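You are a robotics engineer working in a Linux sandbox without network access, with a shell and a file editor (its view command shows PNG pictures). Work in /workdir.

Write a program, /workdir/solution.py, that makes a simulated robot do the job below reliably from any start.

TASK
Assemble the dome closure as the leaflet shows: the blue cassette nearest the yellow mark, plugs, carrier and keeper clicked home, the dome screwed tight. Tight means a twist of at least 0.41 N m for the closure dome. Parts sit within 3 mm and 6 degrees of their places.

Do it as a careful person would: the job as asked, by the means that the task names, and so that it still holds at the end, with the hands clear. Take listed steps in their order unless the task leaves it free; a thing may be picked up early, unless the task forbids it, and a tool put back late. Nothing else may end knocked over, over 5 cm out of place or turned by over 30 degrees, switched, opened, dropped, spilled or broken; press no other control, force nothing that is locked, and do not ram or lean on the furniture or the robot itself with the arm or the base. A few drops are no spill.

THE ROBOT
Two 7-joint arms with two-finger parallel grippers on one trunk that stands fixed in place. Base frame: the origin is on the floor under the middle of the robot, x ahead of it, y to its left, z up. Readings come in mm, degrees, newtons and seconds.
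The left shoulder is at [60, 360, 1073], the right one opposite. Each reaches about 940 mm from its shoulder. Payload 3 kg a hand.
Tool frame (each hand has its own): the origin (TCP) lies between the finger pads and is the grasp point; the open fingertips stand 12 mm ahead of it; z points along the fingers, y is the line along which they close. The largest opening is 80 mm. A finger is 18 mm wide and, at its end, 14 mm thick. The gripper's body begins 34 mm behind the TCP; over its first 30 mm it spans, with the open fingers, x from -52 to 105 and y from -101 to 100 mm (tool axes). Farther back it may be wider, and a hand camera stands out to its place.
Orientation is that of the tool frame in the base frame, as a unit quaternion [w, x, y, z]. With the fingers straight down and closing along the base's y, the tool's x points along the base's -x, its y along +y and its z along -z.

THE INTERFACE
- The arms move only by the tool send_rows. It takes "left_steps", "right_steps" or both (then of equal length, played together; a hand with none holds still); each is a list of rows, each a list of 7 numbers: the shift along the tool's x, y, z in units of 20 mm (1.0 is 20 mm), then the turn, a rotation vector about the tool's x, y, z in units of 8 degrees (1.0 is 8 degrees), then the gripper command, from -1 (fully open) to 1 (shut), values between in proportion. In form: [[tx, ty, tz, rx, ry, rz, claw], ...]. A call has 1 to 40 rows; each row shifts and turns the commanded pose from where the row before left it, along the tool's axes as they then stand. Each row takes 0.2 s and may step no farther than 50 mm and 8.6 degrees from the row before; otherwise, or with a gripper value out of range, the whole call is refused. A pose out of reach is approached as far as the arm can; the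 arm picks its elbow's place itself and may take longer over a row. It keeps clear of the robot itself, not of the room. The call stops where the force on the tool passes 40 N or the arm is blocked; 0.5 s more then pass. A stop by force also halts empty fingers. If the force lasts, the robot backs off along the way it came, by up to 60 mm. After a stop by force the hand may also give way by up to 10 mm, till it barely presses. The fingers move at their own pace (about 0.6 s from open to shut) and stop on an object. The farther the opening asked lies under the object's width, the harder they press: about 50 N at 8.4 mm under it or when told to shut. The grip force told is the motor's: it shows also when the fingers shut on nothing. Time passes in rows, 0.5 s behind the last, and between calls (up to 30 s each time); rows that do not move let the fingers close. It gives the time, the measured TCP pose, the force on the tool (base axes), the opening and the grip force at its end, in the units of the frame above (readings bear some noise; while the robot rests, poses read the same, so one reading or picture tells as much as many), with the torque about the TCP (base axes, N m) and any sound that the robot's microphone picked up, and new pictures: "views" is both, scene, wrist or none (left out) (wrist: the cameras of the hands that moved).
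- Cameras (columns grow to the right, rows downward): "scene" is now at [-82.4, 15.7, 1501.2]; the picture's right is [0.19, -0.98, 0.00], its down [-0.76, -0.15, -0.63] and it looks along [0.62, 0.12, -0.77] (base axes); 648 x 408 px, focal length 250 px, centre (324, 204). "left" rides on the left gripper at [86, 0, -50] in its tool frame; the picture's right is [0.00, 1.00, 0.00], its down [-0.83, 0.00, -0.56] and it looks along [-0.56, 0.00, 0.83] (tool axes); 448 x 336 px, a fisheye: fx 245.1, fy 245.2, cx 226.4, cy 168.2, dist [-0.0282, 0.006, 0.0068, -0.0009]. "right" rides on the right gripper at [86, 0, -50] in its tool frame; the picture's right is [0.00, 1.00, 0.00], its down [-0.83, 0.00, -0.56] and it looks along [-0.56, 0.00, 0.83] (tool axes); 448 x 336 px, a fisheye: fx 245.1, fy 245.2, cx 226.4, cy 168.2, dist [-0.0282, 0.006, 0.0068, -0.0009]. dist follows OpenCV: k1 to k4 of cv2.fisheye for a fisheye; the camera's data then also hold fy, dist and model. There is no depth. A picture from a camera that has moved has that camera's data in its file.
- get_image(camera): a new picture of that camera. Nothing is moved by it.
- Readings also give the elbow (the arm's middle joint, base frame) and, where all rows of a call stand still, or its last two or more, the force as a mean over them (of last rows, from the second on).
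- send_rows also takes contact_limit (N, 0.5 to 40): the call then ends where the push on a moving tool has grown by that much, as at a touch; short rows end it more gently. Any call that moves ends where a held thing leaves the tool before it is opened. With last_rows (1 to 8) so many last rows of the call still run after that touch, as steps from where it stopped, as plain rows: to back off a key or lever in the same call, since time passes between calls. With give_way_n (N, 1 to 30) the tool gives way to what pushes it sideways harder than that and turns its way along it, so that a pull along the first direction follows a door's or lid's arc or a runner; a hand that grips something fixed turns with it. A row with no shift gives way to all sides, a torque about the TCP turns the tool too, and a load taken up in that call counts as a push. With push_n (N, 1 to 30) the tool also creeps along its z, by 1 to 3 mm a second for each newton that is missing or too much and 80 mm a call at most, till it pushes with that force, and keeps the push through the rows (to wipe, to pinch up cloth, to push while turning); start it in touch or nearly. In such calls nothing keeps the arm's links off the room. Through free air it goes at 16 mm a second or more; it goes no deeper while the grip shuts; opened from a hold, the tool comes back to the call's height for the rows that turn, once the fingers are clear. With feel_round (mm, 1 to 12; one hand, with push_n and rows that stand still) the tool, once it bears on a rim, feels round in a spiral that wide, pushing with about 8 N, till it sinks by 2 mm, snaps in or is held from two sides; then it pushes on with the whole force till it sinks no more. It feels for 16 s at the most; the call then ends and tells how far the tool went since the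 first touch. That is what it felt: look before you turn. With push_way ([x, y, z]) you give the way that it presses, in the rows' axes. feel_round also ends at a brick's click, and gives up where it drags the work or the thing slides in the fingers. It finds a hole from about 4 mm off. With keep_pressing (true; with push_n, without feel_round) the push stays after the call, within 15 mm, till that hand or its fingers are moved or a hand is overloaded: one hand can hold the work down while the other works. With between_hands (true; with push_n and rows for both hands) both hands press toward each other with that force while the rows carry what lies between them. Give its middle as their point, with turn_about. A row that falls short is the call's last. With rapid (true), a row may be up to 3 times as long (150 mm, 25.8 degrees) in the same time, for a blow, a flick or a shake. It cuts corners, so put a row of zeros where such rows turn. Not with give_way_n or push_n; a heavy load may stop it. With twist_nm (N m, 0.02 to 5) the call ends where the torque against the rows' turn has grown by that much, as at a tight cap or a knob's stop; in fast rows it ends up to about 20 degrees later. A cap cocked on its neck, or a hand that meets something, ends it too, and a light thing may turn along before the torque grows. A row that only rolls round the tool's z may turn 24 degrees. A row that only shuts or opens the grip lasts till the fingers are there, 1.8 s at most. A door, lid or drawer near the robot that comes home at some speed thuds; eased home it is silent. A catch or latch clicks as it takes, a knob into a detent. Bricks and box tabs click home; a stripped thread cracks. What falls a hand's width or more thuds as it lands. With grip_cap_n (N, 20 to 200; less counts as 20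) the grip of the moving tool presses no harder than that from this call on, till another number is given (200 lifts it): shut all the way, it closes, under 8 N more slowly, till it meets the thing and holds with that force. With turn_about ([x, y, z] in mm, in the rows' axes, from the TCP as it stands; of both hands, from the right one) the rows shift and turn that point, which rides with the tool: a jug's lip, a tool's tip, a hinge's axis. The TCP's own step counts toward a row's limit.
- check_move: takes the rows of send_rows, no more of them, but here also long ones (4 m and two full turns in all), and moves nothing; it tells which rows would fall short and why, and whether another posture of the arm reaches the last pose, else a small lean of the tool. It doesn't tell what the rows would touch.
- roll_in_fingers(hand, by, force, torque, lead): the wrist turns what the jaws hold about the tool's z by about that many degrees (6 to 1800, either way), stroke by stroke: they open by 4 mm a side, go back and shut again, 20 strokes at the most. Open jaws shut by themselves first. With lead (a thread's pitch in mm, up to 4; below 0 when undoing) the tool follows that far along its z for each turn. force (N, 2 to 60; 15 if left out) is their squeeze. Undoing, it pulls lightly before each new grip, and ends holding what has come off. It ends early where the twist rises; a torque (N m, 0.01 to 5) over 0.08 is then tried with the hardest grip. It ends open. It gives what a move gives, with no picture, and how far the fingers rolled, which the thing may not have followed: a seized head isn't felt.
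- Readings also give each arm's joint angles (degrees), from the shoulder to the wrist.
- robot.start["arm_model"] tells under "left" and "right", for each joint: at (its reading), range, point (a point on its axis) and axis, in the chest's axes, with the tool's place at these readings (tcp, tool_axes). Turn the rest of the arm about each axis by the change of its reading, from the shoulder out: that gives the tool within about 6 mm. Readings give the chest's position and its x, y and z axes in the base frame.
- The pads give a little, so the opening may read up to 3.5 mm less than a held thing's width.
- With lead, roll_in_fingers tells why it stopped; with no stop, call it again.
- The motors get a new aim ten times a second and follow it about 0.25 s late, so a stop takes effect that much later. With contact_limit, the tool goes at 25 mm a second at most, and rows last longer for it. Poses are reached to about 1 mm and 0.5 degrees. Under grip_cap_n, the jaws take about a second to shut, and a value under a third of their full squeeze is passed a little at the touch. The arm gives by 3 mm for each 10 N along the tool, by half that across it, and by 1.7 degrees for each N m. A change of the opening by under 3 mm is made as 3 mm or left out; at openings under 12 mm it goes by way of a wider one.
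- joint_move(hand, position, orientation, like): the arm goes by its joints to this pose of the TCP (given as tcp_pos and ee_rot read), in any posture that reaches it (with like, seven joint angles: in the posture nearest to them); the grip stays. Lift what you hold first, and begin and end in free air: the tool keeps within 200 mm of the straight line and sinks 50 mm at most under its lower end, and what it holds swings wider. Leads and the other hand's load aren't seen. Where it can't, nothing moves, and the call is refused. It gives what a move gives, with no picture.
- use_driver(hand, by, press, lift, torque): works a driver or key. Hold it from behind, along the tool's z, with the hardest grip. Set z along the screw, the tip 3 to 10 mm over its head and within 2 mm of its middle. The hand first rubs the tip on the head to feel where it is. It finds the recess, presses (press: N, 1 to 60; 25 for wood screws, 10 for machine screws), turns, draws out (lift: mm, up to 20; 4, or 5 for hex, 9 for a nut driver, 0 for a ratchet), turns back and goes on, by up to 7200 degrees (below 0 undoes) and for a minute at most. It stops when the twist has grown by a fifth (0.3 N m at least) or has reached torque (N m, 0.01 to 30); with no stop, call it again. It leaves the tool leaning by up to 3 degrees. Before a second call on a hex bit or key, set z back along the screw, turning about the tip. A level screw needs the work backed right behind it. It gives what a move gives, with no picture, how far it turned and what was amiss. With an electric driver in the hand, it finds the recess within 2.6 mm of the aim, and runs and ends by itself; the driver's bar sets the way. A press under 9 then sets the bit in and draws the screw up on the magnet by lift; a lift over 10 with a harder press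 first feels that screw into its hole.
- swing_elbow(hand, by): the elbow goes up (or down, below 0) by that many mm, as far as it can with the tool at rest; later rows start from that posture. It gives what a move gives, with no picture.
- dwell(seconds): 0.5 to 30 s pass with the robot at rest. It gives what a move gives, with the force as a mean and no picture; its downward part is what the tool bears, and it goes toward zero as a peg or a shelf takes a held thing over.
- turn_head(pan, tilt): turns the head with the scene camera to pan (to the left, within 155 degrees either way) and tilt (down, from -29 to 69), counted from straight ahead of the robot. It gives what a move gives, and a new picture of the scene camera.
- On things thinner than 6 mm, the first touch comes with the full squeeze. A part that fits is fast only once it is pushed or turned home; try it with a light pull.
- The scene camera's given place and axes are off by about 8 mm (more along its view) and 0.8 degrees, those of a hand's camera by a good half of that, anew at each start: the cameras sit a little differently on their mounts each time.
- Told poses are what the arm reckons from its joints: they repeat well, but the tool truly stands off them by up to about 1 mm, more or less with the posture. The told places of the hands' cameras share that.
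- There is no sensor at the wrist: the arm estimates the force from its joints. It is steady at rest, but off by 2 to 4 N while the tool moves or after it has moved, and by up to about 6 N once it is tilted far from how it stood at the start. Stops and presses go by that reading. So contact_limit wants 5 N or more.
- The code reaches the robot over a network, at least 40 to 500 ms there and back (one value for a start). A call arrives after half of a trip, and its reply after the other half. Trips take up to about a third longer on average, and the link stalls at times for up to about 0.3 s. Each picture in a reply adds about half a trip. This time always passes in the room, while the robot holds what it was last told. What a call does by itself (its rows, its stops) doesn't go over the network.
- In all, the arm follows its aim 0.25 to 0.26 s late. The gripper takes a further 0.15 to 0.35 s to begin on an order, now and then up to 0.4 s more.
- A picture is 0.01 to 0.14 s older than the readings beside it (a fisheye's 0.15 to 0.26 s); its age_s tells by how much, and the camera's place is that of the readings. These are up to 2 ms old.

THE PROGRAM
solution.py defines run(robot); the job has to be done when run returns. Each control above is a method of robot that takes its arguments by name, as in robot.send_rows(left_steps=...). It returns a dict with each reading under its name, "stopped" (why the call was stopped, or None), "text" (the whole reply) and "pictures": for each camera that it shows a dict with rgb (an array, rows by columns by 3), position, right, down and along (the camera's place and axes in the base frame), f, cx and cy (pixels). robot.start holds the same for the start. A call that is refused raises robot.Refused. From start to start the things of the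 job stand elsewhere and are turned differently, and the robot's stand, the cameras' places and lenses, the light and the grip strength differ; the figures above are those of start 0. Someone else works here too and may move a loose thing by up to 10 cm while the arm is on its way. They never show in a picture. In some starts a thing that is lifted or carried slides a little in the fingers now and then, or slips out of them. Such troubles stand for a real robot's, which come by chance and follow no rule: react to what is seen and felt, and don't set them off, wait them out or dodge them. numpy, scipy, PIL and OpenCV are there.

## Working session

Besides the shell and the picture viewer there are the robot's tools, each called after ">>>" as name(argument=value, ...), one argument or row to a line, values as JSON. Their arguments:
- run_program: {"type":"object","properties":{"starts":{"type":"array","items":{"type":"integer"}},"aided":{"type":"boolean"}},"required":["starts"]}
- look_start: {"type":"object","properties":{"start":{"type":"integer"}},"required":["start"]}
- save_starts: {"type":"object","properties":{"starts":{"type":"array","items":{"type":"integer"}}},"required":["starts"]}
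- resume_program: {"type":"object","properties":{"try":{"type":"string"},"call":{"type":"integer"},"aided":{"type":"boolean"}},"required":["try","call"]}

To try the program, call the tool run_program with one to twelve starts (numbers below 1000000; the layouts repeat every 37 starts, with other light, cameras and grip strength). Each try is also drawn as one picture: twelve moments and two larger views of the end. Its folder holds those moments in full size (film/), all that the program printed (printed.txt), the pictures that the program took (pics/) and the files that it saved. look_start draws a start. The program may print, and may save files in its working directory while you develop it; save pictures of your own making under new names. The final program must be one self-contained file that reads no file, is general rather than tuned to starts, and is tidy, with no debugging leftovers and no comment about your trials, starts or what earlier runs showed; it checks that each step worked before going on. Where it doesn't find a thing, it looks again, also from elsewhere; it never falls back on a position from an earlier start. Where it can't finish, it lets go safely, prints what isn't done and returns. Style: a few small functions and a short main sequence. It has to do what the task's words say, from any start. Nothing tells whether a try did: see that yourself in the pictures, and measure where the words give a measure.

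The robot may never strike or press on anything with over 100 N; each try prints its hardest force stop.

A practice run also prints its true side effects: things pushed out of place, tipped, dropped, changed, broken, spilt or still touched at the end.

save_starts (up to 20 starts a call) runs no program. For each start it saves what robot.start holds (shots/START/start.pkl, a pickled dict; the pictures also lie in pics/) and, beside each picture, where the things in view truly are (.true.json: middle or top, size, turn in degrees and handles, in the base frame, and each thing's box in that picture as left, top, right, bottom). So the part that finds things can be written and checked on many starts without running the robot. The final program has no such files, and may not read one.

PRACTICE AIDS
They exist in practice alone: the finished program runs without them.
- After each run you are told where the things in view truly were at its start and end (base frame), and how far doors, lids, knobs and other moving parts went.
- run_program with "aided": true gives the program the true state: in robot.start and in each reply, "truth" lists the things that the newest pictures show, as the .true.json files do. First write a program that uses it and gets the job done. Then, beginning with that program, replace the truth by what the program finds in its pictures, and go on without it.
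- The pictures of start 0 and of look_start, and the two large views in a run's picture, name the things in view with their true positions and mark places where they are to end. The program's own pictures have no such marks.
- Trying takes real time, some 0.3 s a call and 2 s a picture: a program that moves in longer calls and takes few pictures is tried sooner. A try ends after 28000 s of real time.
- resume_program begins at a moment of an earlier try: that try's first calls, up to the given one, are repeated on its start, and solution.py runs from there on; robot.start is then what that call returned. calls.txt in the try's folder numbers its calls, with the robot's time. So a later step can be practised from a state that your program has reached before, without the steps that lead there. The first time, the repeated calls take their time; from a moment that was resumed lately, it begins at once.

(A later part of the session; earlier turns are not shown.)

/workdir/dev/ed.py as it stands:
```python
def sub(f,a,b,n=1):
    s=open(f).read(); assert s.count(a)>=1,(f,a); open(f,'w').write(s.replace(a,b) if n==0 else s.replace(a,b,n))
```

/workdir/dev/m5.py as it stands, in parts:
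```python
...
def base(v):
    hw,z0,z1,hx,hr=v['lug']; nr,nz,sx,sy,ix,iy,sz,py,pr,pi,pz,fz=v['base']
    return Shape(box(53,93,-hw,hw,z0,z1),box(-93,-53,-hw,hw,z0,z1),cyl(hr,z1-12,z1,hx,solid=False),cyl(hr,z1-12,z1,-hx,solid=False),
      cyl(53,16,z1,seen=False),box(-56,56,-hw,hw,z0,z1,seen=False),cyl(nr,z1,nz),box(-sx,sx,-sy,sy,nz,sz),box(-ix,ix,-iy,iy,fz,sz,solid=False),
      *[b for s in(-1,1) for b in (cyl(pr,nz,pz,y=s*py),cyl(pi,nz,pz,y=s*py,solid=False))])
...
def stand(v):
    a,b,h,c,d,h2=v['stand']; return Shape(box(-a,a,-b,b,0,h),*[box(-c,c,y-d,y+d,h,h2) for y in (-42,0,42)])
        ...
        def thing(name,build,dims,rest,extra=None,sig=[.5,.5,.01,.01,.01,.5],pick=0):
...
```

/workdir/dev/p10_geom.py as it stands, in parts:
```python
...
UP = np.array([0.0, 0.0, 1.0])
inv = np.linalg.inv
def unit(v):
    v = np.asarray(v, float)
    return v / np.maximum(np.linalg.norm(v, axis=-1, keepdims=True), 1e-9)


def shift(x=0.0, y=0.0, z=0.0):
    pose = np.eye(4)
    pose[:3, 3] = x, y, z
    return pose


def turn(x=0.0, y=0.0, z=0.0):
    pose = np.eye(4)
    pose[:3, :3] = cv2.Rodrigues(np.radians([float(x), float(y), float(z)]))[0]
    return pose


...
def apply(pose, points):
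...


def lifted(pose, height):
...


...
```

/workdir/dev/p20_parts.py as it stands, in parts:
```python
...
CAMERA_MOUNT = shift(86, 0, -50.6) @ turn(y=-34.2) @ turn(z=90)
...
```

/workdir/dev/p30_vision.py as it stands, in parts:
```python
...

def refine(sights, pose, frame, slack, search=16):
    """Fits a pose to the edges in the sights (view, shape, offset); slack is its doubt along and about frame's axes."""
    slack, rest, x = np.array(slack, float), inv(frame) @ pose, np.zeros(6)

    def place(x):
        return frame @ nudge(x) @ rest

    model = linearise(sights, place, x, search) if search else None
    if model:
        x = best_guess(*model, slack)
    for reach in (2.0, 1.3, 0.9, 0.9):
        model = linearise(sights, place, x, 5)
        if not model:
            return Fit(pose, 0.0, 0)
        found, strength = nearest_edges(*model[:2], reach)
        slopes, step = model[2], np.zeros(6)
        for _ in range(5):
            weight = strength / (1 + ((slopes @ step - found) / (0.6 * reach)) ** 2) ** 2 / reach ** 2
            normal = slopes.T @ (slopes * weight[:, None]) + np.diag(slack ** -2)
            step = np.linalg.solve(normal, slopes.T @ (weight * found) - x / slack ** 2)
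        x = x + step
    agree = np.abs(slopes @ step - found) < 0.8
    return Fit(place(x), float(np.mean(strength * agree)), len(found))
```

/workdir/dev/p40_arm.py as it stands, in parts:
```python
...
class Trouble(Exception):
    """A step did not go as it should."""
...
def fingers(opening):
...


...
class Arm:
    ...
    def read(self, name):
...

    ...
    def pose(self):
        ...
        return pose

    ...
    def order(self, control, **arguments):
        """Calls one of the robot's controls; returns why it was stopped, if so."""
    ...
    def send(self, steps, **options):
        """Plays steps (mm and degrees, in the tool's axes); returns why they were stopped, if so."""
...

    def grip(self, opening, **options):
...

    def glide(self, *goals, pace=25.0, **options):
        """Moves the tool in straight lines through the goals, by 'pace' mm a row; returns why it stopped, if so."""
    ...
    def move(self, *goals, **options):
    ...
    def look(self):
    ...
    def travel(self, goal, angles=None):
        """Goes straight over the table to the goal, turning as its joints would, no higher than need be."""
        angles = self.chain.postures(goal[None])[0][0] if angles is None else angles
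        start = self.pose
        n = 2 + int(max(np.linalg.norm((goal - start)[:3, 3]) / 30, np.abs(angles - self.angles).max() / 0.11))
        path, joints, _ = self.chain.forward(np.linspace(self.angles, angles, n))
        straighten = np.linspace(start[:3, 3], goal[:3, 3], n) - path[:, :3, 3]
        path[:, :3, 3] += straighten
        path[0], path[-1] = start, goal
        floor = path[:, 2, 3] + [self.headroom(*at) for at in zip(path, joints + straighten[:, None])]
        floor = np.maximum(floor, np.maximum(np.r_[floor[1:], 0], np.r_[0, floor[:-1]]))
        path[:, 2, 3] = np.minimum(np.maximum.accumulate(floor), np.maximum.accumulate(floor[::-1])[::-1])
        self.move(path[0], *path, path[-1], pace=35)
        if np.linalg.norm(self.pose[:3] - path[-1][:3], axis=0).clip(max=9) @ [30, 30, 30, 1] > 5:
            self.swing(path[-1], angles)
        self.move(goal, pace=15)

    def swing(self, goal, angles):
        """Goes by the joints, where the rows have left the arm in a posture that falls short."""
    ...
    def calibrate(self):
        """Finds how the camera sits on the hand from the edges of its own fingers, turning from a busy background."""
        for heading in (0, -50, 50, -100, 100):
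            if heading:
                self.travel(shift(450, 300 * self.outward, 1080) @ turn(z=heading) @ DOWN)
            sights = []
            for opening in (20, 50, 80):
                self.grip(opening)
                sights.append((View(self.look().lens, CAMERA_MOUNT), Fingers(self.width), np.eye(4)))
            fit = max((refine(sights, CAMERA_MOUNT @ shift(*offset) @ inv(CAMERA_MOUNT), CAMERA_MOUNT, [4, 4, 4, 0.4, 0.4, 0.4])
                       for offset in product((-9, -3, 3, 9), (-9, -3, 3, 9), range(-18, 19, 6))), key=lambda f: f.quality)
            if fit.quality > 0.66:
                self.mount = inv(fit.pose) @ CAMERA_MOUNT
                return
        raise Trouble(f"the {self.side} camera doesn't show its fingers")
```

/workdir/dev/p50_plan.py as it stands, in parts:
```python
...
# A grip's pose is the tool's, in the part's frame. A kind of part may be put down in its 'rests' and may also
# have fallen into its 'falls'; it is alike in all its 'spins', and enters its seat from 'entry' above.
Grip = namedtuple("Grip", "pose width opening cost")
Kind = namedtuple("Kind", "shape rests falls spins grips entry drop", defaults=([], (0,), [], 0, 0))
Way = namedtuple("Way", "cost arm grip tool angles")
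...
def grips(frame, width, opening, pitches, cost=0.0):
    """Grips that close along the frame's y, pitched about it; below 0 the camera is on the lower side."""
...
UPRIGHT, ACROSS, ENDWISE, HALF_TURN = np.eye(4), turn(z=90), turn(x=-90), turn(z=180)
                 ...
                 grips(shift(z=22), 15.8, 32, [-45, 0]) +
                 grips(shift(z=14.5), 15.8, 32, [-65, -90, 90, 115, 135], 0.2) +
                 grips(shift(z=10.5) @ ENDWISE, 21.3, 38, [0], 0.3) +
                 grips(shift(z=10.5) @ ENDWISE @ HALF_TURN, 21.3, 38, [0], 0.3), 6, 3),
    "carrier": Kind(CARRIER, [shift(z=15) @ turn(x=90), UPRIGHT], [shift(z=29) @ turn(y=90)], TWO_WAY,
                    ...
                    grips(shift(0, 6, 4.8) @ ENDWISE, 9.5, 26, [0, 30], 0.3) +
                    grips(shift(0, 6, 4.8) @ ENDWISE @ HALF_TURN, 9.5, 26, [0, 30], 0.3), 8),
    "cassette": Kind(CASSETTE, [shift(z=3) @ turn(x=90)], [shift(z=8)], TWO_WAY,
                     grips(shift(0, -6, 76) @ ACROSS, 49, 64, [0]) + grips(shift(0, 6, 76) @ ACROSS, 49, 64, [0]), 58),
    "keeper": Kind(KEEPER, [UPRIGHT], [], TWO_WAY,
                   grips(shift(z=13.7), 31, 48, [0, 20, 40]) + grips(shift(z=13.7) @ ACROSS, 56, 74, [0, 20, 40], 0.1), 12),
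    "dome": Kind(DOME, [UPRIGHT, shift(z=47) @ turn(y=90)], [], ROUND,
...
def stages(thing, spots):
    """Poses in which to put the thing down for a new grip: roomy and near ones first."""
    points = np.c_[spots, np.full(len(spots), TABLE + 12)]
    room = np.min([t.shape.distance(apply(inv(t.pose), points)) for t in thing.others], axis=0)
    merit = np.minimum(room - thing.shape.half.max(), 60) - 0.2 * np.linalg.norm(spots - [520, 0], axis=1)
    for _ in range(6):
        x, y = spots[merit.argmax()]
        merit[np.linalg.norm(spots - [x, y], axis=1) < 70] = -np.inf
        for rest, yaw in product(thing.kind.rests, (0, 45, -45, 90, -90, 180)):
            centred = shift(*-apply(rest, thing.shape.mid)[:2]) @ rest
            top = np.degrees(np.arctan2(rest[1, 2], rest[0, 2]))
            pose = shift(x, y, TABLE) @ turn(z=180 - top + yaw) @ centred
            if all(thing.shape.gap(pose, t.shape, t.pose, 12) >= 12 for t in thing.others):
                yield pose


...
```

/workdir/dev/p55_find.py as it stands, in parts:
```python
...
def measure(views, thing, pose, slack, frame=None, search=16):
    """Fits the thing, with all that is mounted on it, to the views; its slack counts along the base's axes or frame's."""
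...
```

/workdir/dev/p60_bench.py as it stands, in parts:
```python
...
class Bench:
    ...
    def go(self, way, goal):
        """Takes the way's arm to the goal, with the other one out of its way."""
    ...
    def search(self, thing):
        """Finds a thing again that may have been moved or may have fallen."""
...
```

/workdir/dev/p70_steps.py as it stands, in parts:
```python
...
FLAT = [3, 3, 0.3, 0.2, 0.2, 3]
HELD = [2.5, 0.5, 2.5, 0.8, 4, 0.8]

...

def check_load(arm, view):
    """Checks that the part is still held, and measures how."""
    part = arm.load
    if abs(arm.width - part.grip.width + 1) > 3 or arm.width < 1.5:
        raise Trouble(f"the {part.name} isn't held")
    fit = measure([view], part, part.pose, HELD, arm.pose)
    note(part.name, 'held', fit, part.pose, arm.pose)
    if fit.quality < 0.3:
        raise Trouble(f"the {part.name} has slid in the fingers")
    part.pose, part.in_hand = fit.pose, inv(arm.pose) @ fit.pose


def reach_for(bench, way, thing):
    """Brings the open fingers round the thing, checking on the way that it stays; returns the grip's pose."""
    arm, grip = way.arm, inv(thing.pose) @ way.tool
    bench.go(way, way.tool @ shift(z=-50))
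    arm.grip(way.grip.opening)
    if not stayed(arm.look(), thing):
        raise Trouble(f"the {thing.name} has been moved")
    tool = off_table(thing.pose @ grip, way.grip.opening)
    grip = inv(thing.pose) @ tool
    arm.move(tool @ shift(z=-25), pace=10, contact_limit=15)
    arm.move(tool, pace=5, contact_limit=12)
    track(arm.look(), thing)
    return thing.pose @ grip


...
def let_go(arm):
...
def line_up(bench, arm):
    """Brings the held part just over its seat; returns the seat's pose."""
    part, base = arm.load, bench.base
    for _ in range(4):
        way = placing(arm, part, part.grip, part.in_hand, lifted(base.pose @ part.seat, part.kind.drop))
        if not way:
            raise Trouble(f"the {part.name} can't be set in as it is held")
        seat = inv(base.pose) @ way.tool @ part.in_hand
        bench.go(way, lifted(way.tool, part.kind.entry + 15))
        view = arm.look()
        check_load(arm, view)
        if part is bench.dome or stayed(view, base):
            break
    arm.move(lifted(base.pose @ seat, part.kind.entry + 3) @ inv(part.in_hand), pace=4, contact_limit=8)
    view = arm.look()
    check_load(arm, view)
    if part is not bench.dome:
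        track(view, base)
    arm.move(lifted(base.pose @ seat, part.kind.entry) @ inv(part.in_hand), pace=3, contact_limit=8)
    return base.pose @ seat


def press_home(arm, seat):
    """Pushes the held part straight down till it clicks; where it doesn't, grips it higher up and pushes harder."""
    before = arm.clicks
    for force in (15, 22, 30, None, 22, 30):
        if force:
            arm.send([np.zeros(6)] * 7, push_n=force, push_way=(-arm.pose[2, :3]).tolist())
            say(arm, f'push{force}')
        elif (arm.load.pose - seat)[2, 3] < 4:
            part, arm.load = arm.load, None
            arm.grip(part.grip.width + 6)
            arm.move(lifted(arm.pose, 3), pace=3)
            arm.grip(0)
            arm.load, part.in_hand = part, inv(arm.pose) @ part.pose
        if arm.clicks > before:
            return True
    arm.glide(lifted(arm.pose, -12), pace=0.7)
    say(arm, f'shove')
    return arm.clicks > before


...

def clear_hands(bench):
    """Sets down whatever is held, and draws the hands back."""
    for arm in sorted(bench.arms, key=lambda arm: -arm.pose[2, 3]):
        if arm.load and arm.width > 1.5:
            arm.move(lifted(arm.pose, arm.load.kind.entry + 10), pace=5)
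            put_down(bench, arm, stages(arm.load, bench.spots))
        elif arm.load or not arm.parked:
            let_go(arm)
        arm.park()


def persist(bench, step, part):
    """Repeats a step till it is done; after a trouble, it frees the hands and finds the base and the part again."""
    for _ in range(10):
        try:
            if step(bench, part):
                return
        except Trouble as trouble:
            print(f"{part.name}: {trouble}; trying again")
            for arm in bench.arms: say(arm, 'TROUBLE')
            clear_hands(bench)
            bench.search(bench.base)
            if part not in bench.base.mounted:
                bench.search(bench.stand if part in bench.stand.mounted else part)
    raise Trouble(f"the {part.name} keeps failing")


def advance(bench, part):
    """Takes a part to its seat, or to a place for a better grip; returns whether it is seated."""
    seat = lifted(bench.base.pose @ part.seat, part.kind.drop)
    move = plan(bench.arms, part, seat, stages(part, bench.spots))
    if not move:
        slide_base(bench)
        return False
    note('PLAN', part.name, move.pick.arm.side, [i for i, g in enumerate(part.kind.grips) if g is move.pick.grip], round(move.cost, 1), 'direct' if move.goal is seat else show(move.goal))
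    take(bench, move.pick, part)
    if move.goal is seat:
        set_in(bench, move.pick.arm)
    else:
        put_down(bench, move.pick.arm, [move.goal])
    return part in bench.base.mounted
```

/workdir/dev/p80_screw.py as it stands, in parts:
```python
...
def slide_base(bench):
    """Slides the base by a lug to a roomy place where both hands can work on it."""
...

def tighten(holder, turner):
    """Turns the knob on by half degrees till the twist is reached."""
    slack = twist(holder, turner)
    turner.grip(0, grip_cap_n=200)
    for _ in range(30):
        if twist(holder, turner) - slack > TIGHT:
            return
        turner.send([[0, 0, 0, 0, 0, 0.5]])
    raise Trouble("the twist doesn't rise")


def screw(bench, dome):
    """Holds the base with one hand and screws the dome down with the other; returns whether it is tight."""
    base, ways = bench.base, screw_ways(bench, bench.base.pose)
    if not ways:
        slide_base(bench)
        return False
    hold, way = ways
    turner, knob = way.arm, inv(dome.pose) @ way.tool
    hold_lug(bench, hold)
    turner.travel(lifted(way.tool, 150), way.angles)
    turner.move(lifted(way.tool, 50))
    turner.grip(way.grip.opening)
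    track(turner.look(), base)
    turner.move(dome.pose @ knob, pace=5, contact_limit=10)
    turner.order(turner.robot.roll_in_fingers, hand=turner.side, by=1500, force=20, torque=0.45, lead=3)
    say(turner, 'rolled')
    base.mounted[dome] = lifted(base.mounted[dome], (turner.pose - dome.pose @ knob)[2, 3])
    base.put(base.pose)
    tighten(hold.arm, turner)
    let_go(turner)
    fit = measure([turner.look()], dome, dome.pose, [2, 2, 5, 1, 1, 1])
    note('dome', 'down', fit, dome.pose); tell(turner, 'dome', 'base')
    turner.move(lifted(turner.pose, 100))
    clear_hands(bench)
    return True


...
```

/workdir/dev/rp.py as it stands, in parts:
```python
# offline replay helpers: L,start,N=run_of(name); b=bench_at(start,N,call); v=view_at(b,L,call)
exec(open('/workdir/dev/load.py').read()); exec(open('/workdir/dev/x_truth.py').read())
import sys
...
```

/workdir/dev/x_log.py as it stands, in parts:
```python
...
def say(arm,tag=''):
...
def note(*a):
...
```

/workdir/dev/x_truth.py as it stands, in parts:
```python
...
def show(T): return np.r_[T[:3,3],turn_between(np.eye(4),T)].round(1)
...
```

```bash
cd /workdir; cut -c1-190 runs/029_start40/out.txt
```

```text
  leaflet found q0.80 n1255 [763.5 221.  743.3 -28.4  11.6 -44.3]
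  base found q0.54 n1853 [621.1 102.5 739.1   0.1   0.1 -91.1]
  dome found q0.79 n733 [ 879.2   26.   786.9  108.9   32.  -108.6]
  stand found q0.54 n1358 [442.7 164.2 740.   -0.1   0.2 -44.6]
  carrier found q0.70 n685 [332.1 114.7 755.1  84.7  35.3  35.3]
  ring found q0.73 n1243 [715.6 -97.4 739.4   0.   -0.   24. ]
  keeper found q0.74 n720 [ 617.1 -151.2  739.1    0.    -0.   -26.8]
  first plug found q0.70 n290 [474.   -2.5 748.1  31.5  85.9 -31.5]
  second plug found q0.70 n173 [ 539.   299.3  748.1  122.8    9.3 -122.8]
  mark [-0.    0.45]
  PLAN ring right [0] 0.7 direct
  ring found q0.70 n339 [-0.1  0.5  0.5  0.  -0.1 -0. ]
  ring tracked q0.65 n289 [ 0.3 -0.1  0.3  0.1  0.   0. ]
  ring held q0.73 n258 [ 0.2  0.2  0.1  0.1 -0.6  0. ]
  ring held q0.70 n257 [ 0.1  0.2 -0.2 -0.2  0.2  0. ]
  base found q0.52 n327 [ 0.5  0.1  1.3  0.1  0.1 -0.1]
  ring held q0.66 n257 [ 0.1  0.1 -0.2 -0.1  0.   0. ]
  base tracked q0.53 n310 [-0.1 -0.1  0.  -0.  -0.   0.1]
[51] t129 in [576.1 102.9 806.6] F[-0.3 -1.3  1.3] T[ 0.14 -0.15 -0.01] w5.4 g21.3 
     off [ 0.1  0.   0.5 -0.1  0.1  0.1]
  ring seated q0.70 n180 [ 0.7 -0.2 -0.4  0.2  0.6 -0. ]
   truth sealing ring [622.0, 102.0, 768.0] -171.0 0 [764.0, 772.0]
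  PLAN first plug right [0] 1.2 direct
  first plug found q0.64 n140 [ 0.1 -0.8 -0.3 -2.9 -0.1  0. ]
  first plug tracked q0.47 n144 [ 0.2  0.2 -0.1  0.6 -0.  -0. ]
  first plug held q0.56 n91 [ 0.6  0.  -1.2 -0.2  0.3  0.1]
  first plug held q0.61 n90 [ 1.6 -0.  -0.6 -0.  -3.1  0. ]
  base found q0.50 n452 [ 0.8 -0.6  0.1 -0.1  0.   0.6]
  first plug held q0.62 n90 [ 0.8 -0.1 -0.6  0.  -0.4  0. ]
  base tracked q0.57 n444 [-0.3 -0.   0.1  0.   0.1 -0.7]
[71] t168 in [595.3  98.2 808.3] F[-0.2 -3.5 -1. ] T[0.18 0.   0.03] w14.2 g50.8 stopped in row 4 (right hand): the force on the tool changed by as muc
     off [-0.4  0.2 -1.9  0.3 -0.4 -0.1]
[72] t170 push15 [595.4  98.3 807.8] F[-4.32 -7.25 13.88] T[0.23 0.08 0.06] w14.2 g49.9 
[73] t172 push22 [595.3  98.1 807. ] F[-6.39 -8.23 21.09] T[0.18 0.18 0.22] w14.4 g49.7 heard: snap
  first plug seated q0.59 n108 [-0.8 -0.1 -0.1 -0.3  1.9 -0. ]
   truth port plug [592.0, 104.0, 795.0] -64.0 0 [784.0, 806.0]
   truth port plug [529.0, 297.0, 748.0] 6.0 90 [740.0, 756.0]
  PLAN second plug left [7] 2.2 [ 520.6   -0.   747.9 -127.3    0.   127.3]
  second plug found q0.49 n119 [ 0.2 -1.7 -0.2  4.   0.  -0. ]
  second plug tracked q0.43 n141 [ 0.3  0.1  0.  -0.4 -0.   0. ]
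  second plug held q0.83 n92 [ 0.3  0.3 -0.3  0.3  0.1 -0.6]
  PLAN second plug left [0] 1.3 direct
  second plug found q0.63 n140 [ 0.1  1.9 -1.7  0.1 -0.  -0. ]
  second plug tracked q0.56 n144 [-0.  -0.4  0.  -0.2 -0.1  0. ]
  second plug held q0.68 n89 [ 1.4  0.  -1.3 -0.   0.1 -0. ]
  second plug held q0.76 n89 [ 0.1 -0.   0.   0.  -0.6 -0. ]
  base found q0.59 n668 [-1.4  0.5 -0.4 -0.1 -0.2 -1.4]
  second plug held q0.69 n89 [-0.2  0.   0.1 -0.1  0.1  0.1]
  base tracked q0.59 n658 [-0.  -0.3 -0.  -0.1 -0.1 -0.3]
[110] t250 in [656.1 103.8 812.3] F[ 1.1 -1.5  1.8] T[-0.02  0.05 -0.35] w14.2 g50.2 stopped in row 4 (left hand): the force on the tool changed by as much
     off [-0.4  0.   3.  -0.1 -0.  -0. ]
[111] t252 push15 [656.8 104.2 806.6] F[ 0.03  1.14 11.04] T[-0.14  0.18 -0.19] w14.2 g50.1 heard: snap
  second plug seated q0.63 n107 [ 0.3  0.3 -0.5 -2.8 -1.   0. ]
   truth port plug [592.0, 103.0, 795.0] -65.0 0 [784.0, 806.0]
   truth port plug [650.0, 100.0, 795.0] 21.0 0 [784.0, 806.0]
  PLAN carrier right [10] 2.7 [543.8  -0.  755.   69.3 -69.3 -69.3]
  carrier found q0.63 n229 [-0.1 -0.  -0.3  0.  -0.1  0.1]
  carrier tracked q0.58 n208 [ 0.5  0.1  0.3 -0.1  0.2  0.1]
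  carrier held q0.57 n212 [ 0.3 -0.1 -0.4 -0.1  0.6 -0.1]
carrier: it found no way there; nothing moved; trying again
[129] t267 TROUBLE [ 300.1  460.9 1129.9] F[ 1.1 -0.3 -0.4] T[ 0.03  0.16 -0.23] w25.3 g0.0 
[129] t293 TROUBLE [350.4 103.7 805.8] F[-0.1 -1.4 -3.5] T[ 0.24 -0.08  0.11] w9.9 g49.2 right hand out of reach, approached as far as the arm can: row 1 (row 1: joint 6 at its end (1 is at 
  base found q0.60 n846 [-0.2 -0.4 -0.1 -0.2  0.3 -0.4]
  carrier found q0.66 n316 [-1.  -0.8 -0.4  0.   0.1 -0.1]
  PLAN carrier right [0] 1.2 direct
  carrier found q0.60 n305 [ 0.7  0.   0.2  0.1  0.1 -0. ]
  carrier tracked q0.62 n298 [-0.5 -0.1  0.3 -0.1 -0.1  0. ]
  carrier held q0.63 n298 [ 0.1  0.1  0.  -0.4 -0.4 -0.2]
  carrier held q0.57 n298 [ 0.  -0.1 -0.1 -0.3 -0.1 -0.3]
  base found q0.55 n584 [ 0.5 -0.3  0.1  0.4  0.   0.2]
  carrier held q0.55 n288 [ 0.1 -0.  -0.1  0.  -0.1  0.1]
  base tracked q0.51 n563 [-0.   0.1  0.   0.1 -0.1 -0. ]
[165] t380 in [620.  101.9 846.7] F[ 0.1 -3.9 -1.2] T[0.32 0.04 0.39] w57.9 g49.7 stopped in row 4 (right hand): the force on the tool changed by as muc
     off [ 0.  -0.   5.6 -0.   0.1 -0.2]
[166] t382 push15 [619.8 101.9 846.5] F[-3.54 -8.41 13.16] T[0.27 0.14 0.43] w57.9 g50.4 
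[167] t384 push22 [619.9 102.1 841.7] F[-2.85 -8.62 18.45] T[0.14 0.25 0.33] w57.9 g49.8 heard: snap
  carrier seated q0.56 n246 [-0.2 -0.1 -1.1  0.2  0.1 -0.4]
   truth cassette carrier [621.0, 102.0, 818.0] 86.0 0 [784.0, 852.0]
  PLAN green cassette right [0] 0.5 direct
  stand found q0.72 n414 [ 1.4  0.4 -0.2  0.4 -0.2 -0. ]
  stand tracked q0.58 n299 [-0.3  0.1 -0.   0.1 -0.1  0. ]
  green cassette held q0.68 n115 [ 0.8 -0.1 -2.2 -0.5 -1.1  0. ]
  green cassette held q0.74 n115 [ 0.4 -0.1 -0.1 -0.1 -0.4 -0. ]
  base found q0.64 n990 [ 0.  -0.  -0.4  0.   0.   0. ]
  green cassette held q0.64 n115 [-0.2 -0.   0.1 -0.   0.3 -0. ]
  base tracked q0.58 n906 [ 0.5 -0.3 -0.1 -0.   0.1  0. ]
[187] t424 in [607.8 102.4 869.2] F[-0.1 -2.4  0.3] T[0.25 0.05 0.04] w48.2 g49.3 stopped in row 21 (right hand): the force on the tool changed by as mu
     off [ 0.1 -0.2  1.2 -0.2  0.1 -0.1]
  green cassette seated q0.71 n82 [ 0.3 -0.4 -0.1 -0.3 -0.   0.2]
   truth green splice cassette [612.0, 102.0, 834.0] -93.0 1 [794.0, 874.0]
  PLAN orange cassette right [1] 0.8 direct
  stand found q0.69 n401 [ 0.  -0.4 -0.2 -0.2  0.  -0.1]
  stand tracked q0.64 n308 [-0.3 -0.2  0.1 -0.2  0.  -0.1]
  orange cassette held q0.75 n123 [ 0.5 -0.1 -1.3 -0.6 -1.2  0.4]
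  orange cassette held q0.72 n94 [-0.3 -0.1  0.2 -0.2  0.6 -0.1]
  base found q0.65 n804 [-0.2  0.  -0.3 -0.1 -0.1  0.3]
  orange cassette held q0.70 n85 [-0.  -0.  -0.  -0.  -0.1 -0.1]
  base tracked q0.66 n817 [ 0.1  0.2  0.   0.  -0.   0.1]
[207] t460 in [627.6 102.  869.7] F[ 0.7 -2.4  0.4] T[ 0.32  0.04 -0.01] w48.2 g49.8 stopped in row 21 (right hand): the force on the tool changed by as mu
     off [-0.4 -0.5  1.2  0.  -0.  -0.3]
  orange cassette seated q0.86 n49 [-0.2  0.4  0.1 -0.3  0.1 -0.5]
   truth orange splice cassette [620.0, 102.0, 834.0] -93.0 0 [794.0, 874.0]
  PLAN blue cassette right [1] 0.8 direct
  stand found q0.62 n350 [ 0.  -0.  -0.3  0.1  0.   0.2]
  stand tracked q0.58 n350 [ 0.2  0.3  0.1  0.  -0.  -0. ]
  blue cassette held q0.70 n115 [ 0.7 -0.1 -1.8  0.3 -1.   0. ]
  blue cassette held q0.73 n92 [-0.2 -0.   0.1  0.1  0.5 -0.1]
  base found q0.66 n846 [ 0.1 -0.1 -0.3 -0.3  0.  -0.4]
  blue cassette held q0.69 n84 [ 0.1 -0.1 -0.1 -0.1 -0.2 -0. ]
  base tracked q0.63 n859 [ 0.3 -0.2  0.  -0.1  0.   0.4]
[227] t497 in [635.4 101.5 868.9] F[ 0.5 -0.5 -0.1] T[0.03 0.21 0.15] w48.2 g50.2 stopped in row 21 (right hand): the force on the tool changed by as mu
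     off [-0.5 -0.2  1.4  0.2  0.1  0.2]
  blue cassette seated q0.97 n19 [ 1.6  0.3 -5.1 -4.7 -0.5 -0.4]
   truth blue splice cassette [630.0, 102.0, 834.0] -93.0 0 [794.0, 874.0]
  PLAN keeper right [0] 0.7 direct
  keeper found q0.72 n144 [-1.2  0.2  0.3 -0.   0.1  0.3]
  keeper tracked q0.44 n143 [ 0.  -0.3 -0.   0.  -0.1 -0.1]
  keeper held q0.55 n113 [ 0.9 -0.1 -0.8 -0.  -0.9  0. ]
  keeper held q0.58 n112 [-0.5 -0.1 -0.  -0.   0.4  0.3]
  base found q0.55 n757 [ 0.   0.6  0.5 -0.1 -0.2 -0.5]
  keeper held q0.60 n113 [ 0.1 -0.1 -0.   0.2  0.   0.2]
  base tracked q0.58 n702 [-0.1  0.   0.3 -0.1 -0.1  0.1]
[247] t536 in [620.7 103.  878.7] F[-1.  -1.1  1.6] T[ 0.12 -0.07 -0.05] w30.2 g49.8 stopped in row 6 (right hand): the force on the tool changed by as muc
     off [-0.6  0.5  2.   0.1 -0.1  0.1]
[248] t538 push15 [620.6 103.3 878.1] F[-1.73 -1.38 13.07] T[ 0.05  0.03 -0.06] w30.2 g49.9 
[249] t540 push22 [620.6 103.  877.3] F[-3.89 -3.09 20.59] T[-0.07  0.12  0.  ] w30.2 g50.4 heard: snap
  keeper seated q0.72 n144 [ 0.2  0.   0.9 -0.2 -0.3  0.6]
   truth cassette keeper [620.0, 102.0, 871.0] -92.0 0 [864.0, 878.0]
  PLAN dome left [2] 0.4 direct
  dome found q0.57 n149 [-0.2  0.2  0.5  0.4  0.   0. ]
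  dome tracked q0.64 n114 [ 0.1 -0.6 -0.1  0.1 -0.1  0. ]
  dome held q0.61 n114 [-0.3  0.1  0.2  0.4 -0.3 -0.4]
  dome held q0.54 n115 [ 0.1  0.  -0.1  0.  -0.1 -0. ]
  dome held q0.53 n115 [-0.  0.  0. -0.  0.  0.]
[271] t591 in [621.2 102.5 928.1] F[-1.5 -1.9  2.1] T[-0.11  0.13 -0.09] w46.7 g49.8 stopped in row 35 (left hand): the force on the tool changed by as muc
     off [-0.1  0.5  0.8 -0.2 -0.2 -0.2]
  dome seated q0.64 n145 [-1.9 -1.2  0.8  0.6  0.6  0. ]
   truth closure dome [620.0, 101.0, 853.0] 81.0 0 [781.0, 925.0]
  base found q0.49 n283 [-1.6 -0.7 -0.2  0.2  0.1  0.6]
  base tracked q0.41 n220 [-0.   0.3  0.   0.  -0.1 -0. ]
  base tracked q0.52 n353 [ 0.2 -0.2  0.   0.1 -0.2 -0.3]
[290] t702 rolled [619.7 100.1 916.7] F[ 0.69 -1.72  1.04] T[ 0.3   0.08 -0.1 ] w71.4 g0.0 fingers rolled: 1050.0 | strokes: 7
  twist [-0.09 -0.29]
  twist [-0.12 -0.26]
  twist [-0.05 -0.34]
  twist [-0.02 -0.31]
  twist [ 0.   -0.32]
  twist [-0.04 -0.34]
  twist [ 0.02 -0.3 ]
  twist [ 0.06 -0.31]
  twist [ 0.   -0.31]
  twist [ 0.01 -0.27]
  twist [ 0.07 -0.3 ]
  twist [ 0.05 -0.28]
  twist [ 0.06 -0.32]
  twist [ 0.06 -0.3 ]
  twist [ 0.05 -0.31]
  twist [ 0.05 -0.29]
  twist [ 0.   -0.31]
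  twist [-0.04 -0.3 ]
  twist [ 0.02 -0.3 ]
  twist [ 0.02 -0.3 ]
  twist [ 0.03 -0.29]
  twist [-0.04 -0.23]
  twist [-0.05 -0.27]
  twist [-0.03 -0.29]
  twist [-0.05 -0.27]
  twist [-0.02 -0.3 ]
  twist [ 0.03 -0.29]
  twist [ 0.05 -0.28]
  twist [-0.03 -0.3 ]
  twist [ 0.01 -0.29]
  twist [ 0.07 -0.26]
dome: the twist doesn't rise; trying again
[383] t798 TROUBLE [623.5 186.1 758.6] F[ 0.76  0.68 -0.06] T[-0.16  0.07 -0.2 ] w21.9 g49.5 
[383] t798 TROUBLE [620.  100.2 916.5] F[-1.3 -1.1  0.4] T[0.18 0.   0.08] w46.9 g49.8 
  base found q0.47 n327 [-0.1  1.   0.1 -0.1  0.1  0.4]
  base found q0.46 n274 [-0.3 -1.1 -0.   0.1  0.1 -0.4]
  base tracked q0.47 n225 [-0.1  0.4 -0.1 -0.1  0.1 -0.2]
  base tracked q0.53 n356 [ 0.5  0.1  0.1  0.1 -0.1  0.3]
[410] t878 rolled [619.3 100.8 916.8] F[-0.18 -1.43  0.96] T[ 0.22  0.16 -0.04] w71.2 g0.0 fingers rolled: 21.0 | strokes: 2 | stopped: the twist at the wrist rose to the torque asked for
  twist [-0.05 -0.12]
  twist [-0.04 -0.15]
  twist [ 0.05 -0.4 ]
  twist [ 0.16 -0.45]
  twist [ 0.31 -0.59]
  twist [ 0.63 -0.8 ]
  twist [ 0.73 -0.92]
  dome down q0.60 n197 [-2.  -2.4 -1.2  0.8  1.6  0. ]
   truth closure base [620.0, 102.0, 766.0] 87.0 0 [740.0, 792.0]
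   truth closure dome [620.0, 102.0, 844.0] 76.0 0 [772.0, 916.0]
The closure is assembled and its dome is tight.
```

```bash
cd /workdir/dev; cat > /tmp/e.py <<'EOF'
import sys; sys.path.insert(0,'/workdir/dev')
from ed import sub
# tempered fit
sub('p30_vision.py','''def refine(sights, pose, frame, slack, search=16):
    """Fits a pose to the edges in the sights (view, shape, offset); slack is its doubt along and about frame's axes."""''',
'''def refine(sights, pose, frame, slack, search=16, worth=25):
    """Fits a pose to the edges in the sights (view, shape, offset); slack is its doubt along and about frame's axes.

    Neighbouring edge points err alike, so together they count for no more than 'worth' separate ones.
    """''')
sub('p30_vision.py','''** 2) ** 2 / reach ** 2
''','''** 2) ** 2 / reach ** 2
            weight *= min(worth / len(found), 1)
''')
sub('p40_arm.py','''            fit = max((refine(sights, CAMERA_MOUNT @ shift(*offset) @ inv(CAMERA_MOUNT), CAMERA_MOUNT, [4, 4, 4, 0.4, 0.4, 0.4])
                       for offset in product((-9, -3, 3, 9), (-9, -3, 3, 9), range(-18, 19, 6))), key=lambda f: f.quality)
''','''            starts = (CAMERA_MOUNT @ shift(*offset) @ inv(CAMERA_MOUNT)
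                      for offset in product((-9, -3, 3, 9), (-9, -3, 3, 9), range(-18, 19, 6)))
            fit = max((refine(sights, start, CAMERA_MOUNT, [4, 4, 4, 0.4, 0.4, 0.4], worth=500) for start in starts),
                      key=lambda f: f.quality)
''')
# swing from higher up
sub('p40_arm.py','''            self.swing(path[-1], angles)
''','''            self.move(lifted(self.pose, 70))
            self.swing(lifted(path[-1], 70), angles)
''')
sub('p40_arm.py','''            self.move(lifted(self.pose, 70))
''','''            note('SWING', self.side, show(self.pose), show(path[-1]), self.reply['text'][-300:])
            self.move(lifted(self.pose, 70))
''')
EOF
python /tmp/e.py; cat ed.py; python - <<'EOF'
import json,glob
for t in json.load(open(glob.glob('/workdir/shots/0/pics/*scene*.true.json')[0])) if isinstance(json.load(open(glob.glob('/workdir/shots/0/pics/*scene*.true.json')[0])),list) else json.load(open(glob.glob('/workdir/shots/0/pics/*scene*.true.json')[0]))['things']: print({k:v for k,v in t.items() if k not in('box',)})
EOF
```

```text
def sub(f,a,b,n=1):
    s=open(f).read(); assert s.count(a)>=1,(f,a); open(f,'w').write(s.replace(a,b) if n==0 else s.replace(a,b,n))
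{'name': 'closure base', 'centre': [559.0, 185.0, 766.0], 'size': [186.0, 106.0, 52.0], 'yaw': -32.0, 'tilt': 0, 'foot_top_z': [740.0, 792.0]}
{'name': 'blue splice cassette', 'centre': [454.0, 367.0, 788.0], 'size': [49.0, 6.0, 80.0], 'yaw': -22.0, 'tilt': 0, 'foot_top_z': [748.0, 828.0]}
{'name': 'orange splice cassette', 'centre': [469.0, 406.0, 788.0], 'size': [49.0, 6.0, 80.0], 'yaw': -22.0, 'tilt': 0, 'foot_top_z': [748.0, 828.0]}
{'name': 'green splice cassette', 'centre': [438.0, 328.0, 788.0], 'size': [49.0, 6.0, 80.0], 'yaw': -22.0, 'tilt': 0, 'foot_top_z': [748.0, 828.0]}
{'name': 'sealing ring', 'centre': [660.0, -31.0, 744.0], 'size': [98.0, 98.0, 8.0], 'yaw': 150.0, 'tilt': 0, 'foot_top_z': [740.0, 748.0]}
{'name': 'port plug', 'centre': [697.0, 210.0, 748.0], 'size': [16.0, 16.0, 22.0], 'yaw': 79.0, 'tilt': 90, 'foot_top_z': [740.0, 756.0]}
{'name': 'port plug', 'centre': [502.0, 49.0, 748.0], 'size': [16.0, 16.0, 22.0], 'yaw': -75.0, 'tilt': 90, 'foot_top_z': [740.0, 756.0]}
{'name': 'cassette carrier', 'centre': [357.0, 234.0, 755.0], 'size': [58.0, 30.0, 68.0], 'yaw': -170.0, 'tilt': 90, 'foot_top_z': [740.0, 770.0]}
{'name': 'cassette keeper', 'centre': [799.0, 14.0, 747.0], 'size': [56.0, 31.0, 14.0], 'yaw': 18.0, 'tilt': 0, 'foot_top_z': [740.0, 754.0]}
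{'name': 'closure dome', 'centre': [877.0, 117.0, 787.0], 'size': [94.0, 94.0, 144.0], 'yaw': -97.0, 'tilt': 90, 'foot_top_z': [733.0, 841.0]}
{'name': 'slotted stand', 'centre': [454.0, 367.0, 753.0], 'size': [72.0, 128.0, 26.0], 'yaw': -22.0, 'tilt': 0, 'foot_top_z': [740.0, 766.0]}
{'name': 'leaflet', 'centre': [884.0, 409.0, 873.0], 'size': [420.0, 193.0, 265.0], 'yaw': -43.0, 'tilt': 0, 'foot_top_z': [740.0, 1005.0]}
```

```bash
cd /workdir/dev; python sh2.py 029_start40; cat load.py
```

```text
[(2, 'l'), (4, 'l'), (6, 'l'), (8, 'r'), (10, 'r'), (12, 'r'), (21, 'l'), (24, 'l'), (29, 'r'), (32, 'r'), (38, 'r'), (41, 'r'), (44, 'r'), (47, 'r'), (49, 'r'), (54, 'r'), (58, 'r'), (61, 'r'), (64, 'r'), (67, 'r'), (69, 'r'), (76, 'r'), (82, 'l'), (85, 'l'), (88, 'l'), (97, 'l'), (100, 'l'), (103, 'l'), (106, 'l'), (108, 'l'), (114, 'l'), (121, 'r'), (124, 'r'), (127, 'r'), (142, 'l'), (146, 'l'), (152, 'r'), (155, 'r'), (158, 'r'), (161, 'r'), (163, 'r'), (170, 'r'), (174, 'r'), (177, 'r'), (180, 'r'), (183, 'r'), (185, 'r'), (190, 'r'), (194, 'r'), (197, 'r'), (200, 'r'), (203, 'r'), (205, 'r'), (210, 'r'), (214, 'r'), (217, 'r'), (220, 'r'), (223, 'r'), (225, 'r'), (230, 'r'), (234, 'r'), (237, 'r'), (240, 'r'), (243, 'r'), (245, 'r'), (252, 'r'), (258, 'l'), (261, 'l'), (264, 'l'), (267, 'l'), (269, 'l'), (274, 'l'), (279, 'l'), (282, 'l'), (288, 'r'), (395, 'l'), (399, 'l'), (402, 'l'), (408, 'r'), (433, 'r')]
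import pickle,time,json,glob
for f in sorted(glob.glob('/workdir/dev/p[0-9]*.py')): exec(open(f).read())
np.set_printoptions(precision=2,suppress=True,linewidth=200)
def start_of(s): return pickle.load(open(f'/workdir/shots/{s}/start.pkl','rb'))
def things_of(s):
    th={}
    for c in ['scene','left','right']:
        for t in json.load(open(f'/workdir/shots/{s}/pics/000_{c}.true.json'))['things']: th[(t['name'],tuple(t['centre']))]=t
    return list(th.values())
def tile(ims,W=1500,path='/tmp/a.png'):
    rows=[[]]
    for im in ims:
        if rows[-1] and sum(i.shape[1] for i in rows[-1])+im.shape[1]>W: rows.append([])
        rows[-1].append(im)
    W=max(sum(i.shape[1] for i in r) for r in rows); out=[]
    for r in rows:
        H=max(i.shape[0] for i in r); R=np.hstack([np.pad(i,((0,H-i.shape[0]),(0,0),(0,0))) for i in r]); out.append(np.pad(R,((0,0),(0,W-R.shape[1]),(0,0))))
    cv2.imwrite(path,np.vstack(out))
def note(*a): pass
```

```bash
cd /workdir/dev; python sh2.py 029_start40 "[61,64,69,177,180,205,237,240,245]" 1.6 "(90,0,370,250)"
```

```text
(no output)
```

View /tmp/a.png

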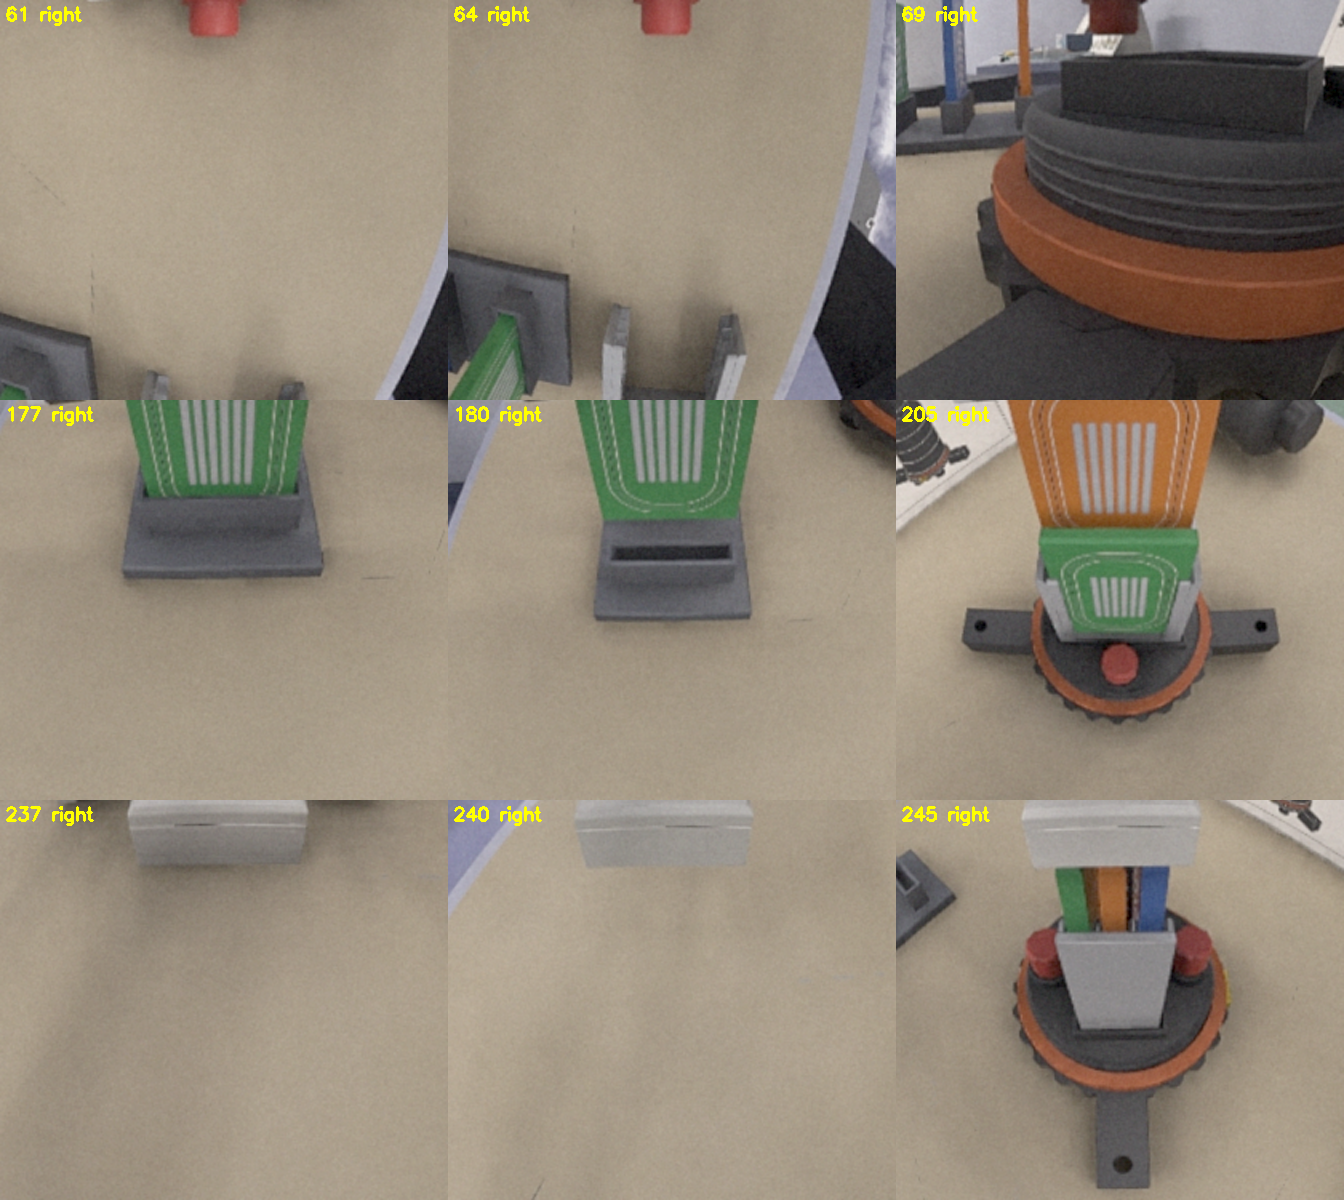

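```bash
cd /workdir/dev; cat > /tmp/e.py <<'EOF'
import sys,re; sys.path.insert(0,'/workdir/dev')
from ed import sub
def between(f,a,b,new):
    s=open(f).read(); i=s.index(a); j=s.index(b,i) if b else len(s); open(f,'w').write(s[:i]+new+s[j:])
P='p70_steps.py'
between(P,'def check_load','def reach_for','''def check_load(arm, view):
    """Checks that the part is still held, and whether it has slid in the fingers."""
    part = arm.load
    if abs(arm.width - part.grip.width + 1) > 3 or arm.width < 1.5:
        raise Trouble(f"the {part.name} isn't held")
    firm, loose = (measure([view], part, part.pose, slack, arm.pose) for slack in (FIRM, LOOSE))
    note(part.name, 'held', firm, part.pose, arm.pose)
    note(part.name, '  loose', loose, part.pose, arm.pose)
    fit = loose if loose.quality > firm.quality + 0.12 else firm
    if fit.quality < 0.3:
        raise Trouble(f"the {part.name} has slid in the fingers")
    part.pose, part.in_hand = fit.pose, inv(arm.pose) @ fit.pose


''')
sub(P,'HELD = [2.5, 0.5, 2.5, 0.8, 4, 0.8]','FIRM, LOOSE = [0.4, 0.3, 0.4, 0.5, 1.5, 0.5], [4, 0.5, 4, 0.8, 8, 0.8]\nPROBES = [(0, 0), (1.5, 0), (-1.5, 0), (0, 1.3), (0, -1.3), (3, 0), (-3, 0), (0, 0)]')
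sub(P,'''    arm.move(lifted(base.pose @ seat, part.kind.entry) @ inv(part.in_hand), pace=3, contact_limit=8)
    return base.pose @ seat''','''    return base.pose @ seat''')
between(P,'def press_home','def clear_hands','''def press_home(arm, clicks):
    """Pushes the held part straight down, harder and harder, till it clicks; returns whether it has."""
    for force in (15, 22, 30):
        if arm.clicks == clicks:
            arm.send([np.zeros(6)] * 7, push_n=force, push_way=(-arm.pose[2, :3]).tolist())
            say(arm, f'push{force}')
    if arm.clicks == clicks:
        arm.glide(lifted(arm.pose, -12), pace=0.7)
        say(arm, f'shove')
    return arm.clicks > clicks


def lower_in(arm, seat):
    """Lowers the held part into its seat, trying a little to each side where it lands on the rim."""
    part, clicks = arm.load, arm.clicks
    tool, kind = seat @ inv(part.in_hand), part.kind
    axes = unit([np.cross(tool[:3, 1], UP), tool[:3, 1] * [1, 1, 0]])
    for probe in PROBES:
        aim = shift(*np.dot(probe, axes)) @ tool
        arm.move(lifted(aim, kind.entry + 2), pace=4)
        arm.glide(lifted(aim, -3), pace=3, contact_limit=6)
        say(arm, f'in {probe}'); note('   off', show(inv(seat) @ part.pose))
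        if (part.pose - seat)[2, 3] < kind.catch + 2.5 and (not kind.catch or press_home(arm, clicks)):
            return
        if arm.clicks > clicks:
            return
        arm.move(lifted(arm.pose, kind.entry + 2 - (part.pose - seat)[2, 3]), pace=4)
    raise Trouble(f"the {part.name} doesn't go home")


def set_in(bench, arm):
    """Sets the held part into its seat and lets go."""
    part = arm.load
    seat = line_up(bench, arm)
    if part is bench.ring:
        arm.move(seat @ inv(part.in_hand), pace=3, contact_limit=6)
    else:
        lower_in(arm, seat)
    let_go(arm)
    part.pose = bench.base.pose @ part.seat
    fit = measure([arm.look()], part, part.pose, [1.5, 1.5, 3, 3, 3, 2])
    note(part.name, 'seated', fit, part.pose)
    bench.base.mounted[part] = part.seat


''')
between(P,'def persist','def advance','''def recover(bench, part):
    """Frees the hands, and finds the base and the part again."""
    clear_hands(bench)
    bench.search(bench.base)
    if part not in bench.base.mounted:
        bench.search(bench.stand if part in bench.stand.mounted else part)


def persist(bench, step, part):
    """Repeats a step till it is done."""
    troubled = False
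    for _ in range(12):
        try:
            if troubled:
                recover(bench, part)
            if step(bench, part):
                return
            troubled = False
        except Trouble as trouble:
            print(f"{part.name}: {trouble}; trying again")
            for arm in bench.arms: say(arm, 'TROUBLE')
            troubled = True
    raise Trouble(f"the {part.name} keeps failing")


''')
sub(P,'''    if not move:
        slide_base(bench)
        return False
''','''    if not move:
        raise Trouble(f"no way to take the {part.name}")
''')
P='p50_plan.py'
sub(P,'''# have fallen into its 'falls'; it is alike in all its 'spins', and enters its seat from 'entry' above.''',
'''# have fallen into its 'falls'; let go in one of its 'tips', it sinks onto a rest. It is alike in all its 'spins'.
# It enters its seat from 'entry' above, meets a latch at 'catch' above, and is clear of the fingers 'drop' above.''')
sub(P,'''"shape rests falls spins grips entry drop", defaults=([], (0,), [], 0, 0))''','''"shape rests falls spins grips entry drop catch tips", defaults=([], (0,), [], 0, 0, 0, []))''')
sub(P,"[-65, -90, 90, 115, 135], 0.2)","[-65, -90, 90, 115, 135, -132], 0.2)")
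sub(P,"21.3, 38, [0], 0.3), 6, 3),","21.3, 38, [0], 0.3), 7, 3, 1.5, [turn(y=112)]),")
sub(P,"9.5, 26, [0, 30], 0.3), 8),","9.5, 26, [0, 30], 0.3), 8, 0, 6),")
sub(P,"[0, 20, 40], 0.1), 12),","[0, 20, 40], 0.1), 12, 0, 2),")
sub(P,"[0]) + grips(shift(0, 6, 76) @ ACROSS, 49, 64, [0]), 58),","[0]) + grips(shift(0, 6, 76) @ ACROSS, 49, 64, [0]) +\n                     grips(shift(0, 12, 80) @ ACROSS, 49, 64, [-45], 0.5), 58, 0, 0, [turn(x=45), turn(x=-45)]),")
sub(P,'''        for rest, yaw in product(thing.kind.rests, (0, 45, -45, 90, -90, 180)):
            centred = shift(*-apply(rest, thing.shape.mid)[:2]) @ rest
''','''        for rest, yaw in product(rests, (0, 45, -45, 90, -90, 180)):
            centred = shift(*-apply(rest, thing.shape.mid)[:2], -apply(rest, thing.shape.skin)[:, 2].min()) @ rest
''')
sub(P,'''    merit = np.minimum(room - thing.shape.half.max(), 60) - 0.2 * np.linalg.norm(spots - [520, 0], axis=1)
    for _ in range(6):
        x, y = spots[merit.argmax()]
        merit[np.linalg.norm(spots - [x, y], axis=1) < 70] = -np.inf
''','''    merit, places = np.minimum(room - thing.shape.half.max(), 60) - 0.2 * np.linalg.norm(spots - [520, 0], axis=1), []
    for _ in range(6):
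        places.append(spots[merit.argmax()])
        merit[np.linalg.norm(spots - places[-1], axis=1) < 70] = -np.inf
    for rests, (x, y) in product((thing.kind.rests, thing.kind.tips), places):
''')
P='p80_screw.py'
sub(P,'''    turner.order(turner.robot.roll_in_fingers, hand=turner.side, by=1500, force=20, torque=0.45, lead=3)
    say(turner, 'rolled')
''','''    spin_down(turner)
''')
sub(P,'''def tighten(''','''def spin_down(turner):
    """Turns the knob stroke by stroke till the twist rises."""
    for _ in range(4):
        turner.order(turner.robot.roll_in_fingers, hand=turner.side, by=900, force=20, torque=0.45, lead=3)
        say(turner, 'rolled')
        if "twist at the wrist rose" in turner.reply["text"]:
            return
    raise Trouble("the dome doesn't come to a stop")


def tighten(''')
EOF
python /tmp/e.py; cat >> ed.py <<'EOF'
def between(f,a,b,new):
    s=open(f).read(); i=s.index(a); j=s.index(b,i) if b else len(s); open(f,'w').write(s[:i]+new+s[j:])
EOF
export OMP_NUM_THREADS=1 OPENBLAS_NUM_THREADS=1; time python t13.py; ./build.sh x_truth.py x_log.py x5.py
```

```text
38 [('r', 1, np.float64(0.1)), ('l', 1, np.float64(0.1))]
(1, np.float64(0.5173905106913816), array([578.9, 122.1, 787.3,   0. ,   0. , -46. ]))
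38 [('l', 7, np.float64(0.3)), ('r', 7, np.float64(0.3))]
(7, np.float64(0.9202832914704608), array([ 536.9,  -26.9,  755.2, -121.8,   50.4,   82.1]))
41 [('l', 1, np.float64(0.3)), ('r', 1, np.float64(0.4))]
(1, np.float64(0.6631739217913196), array([ 527.9,  -24. ,  787.3,   -0. ,   -0. , -106. ]))
41 [('r', 7, np.float64(0.3)), ('l', 7, np.float64(0.4))]
(7, np.float64(1.219429788544136), array([390. ,  49.8, 755.2,  85.2,  85.2, -57.4]))
756.4906637611548 714.7713636711485 752.2480230740355
real	0m55.733s
user	0m55.430s
sys	0m0.072s
```

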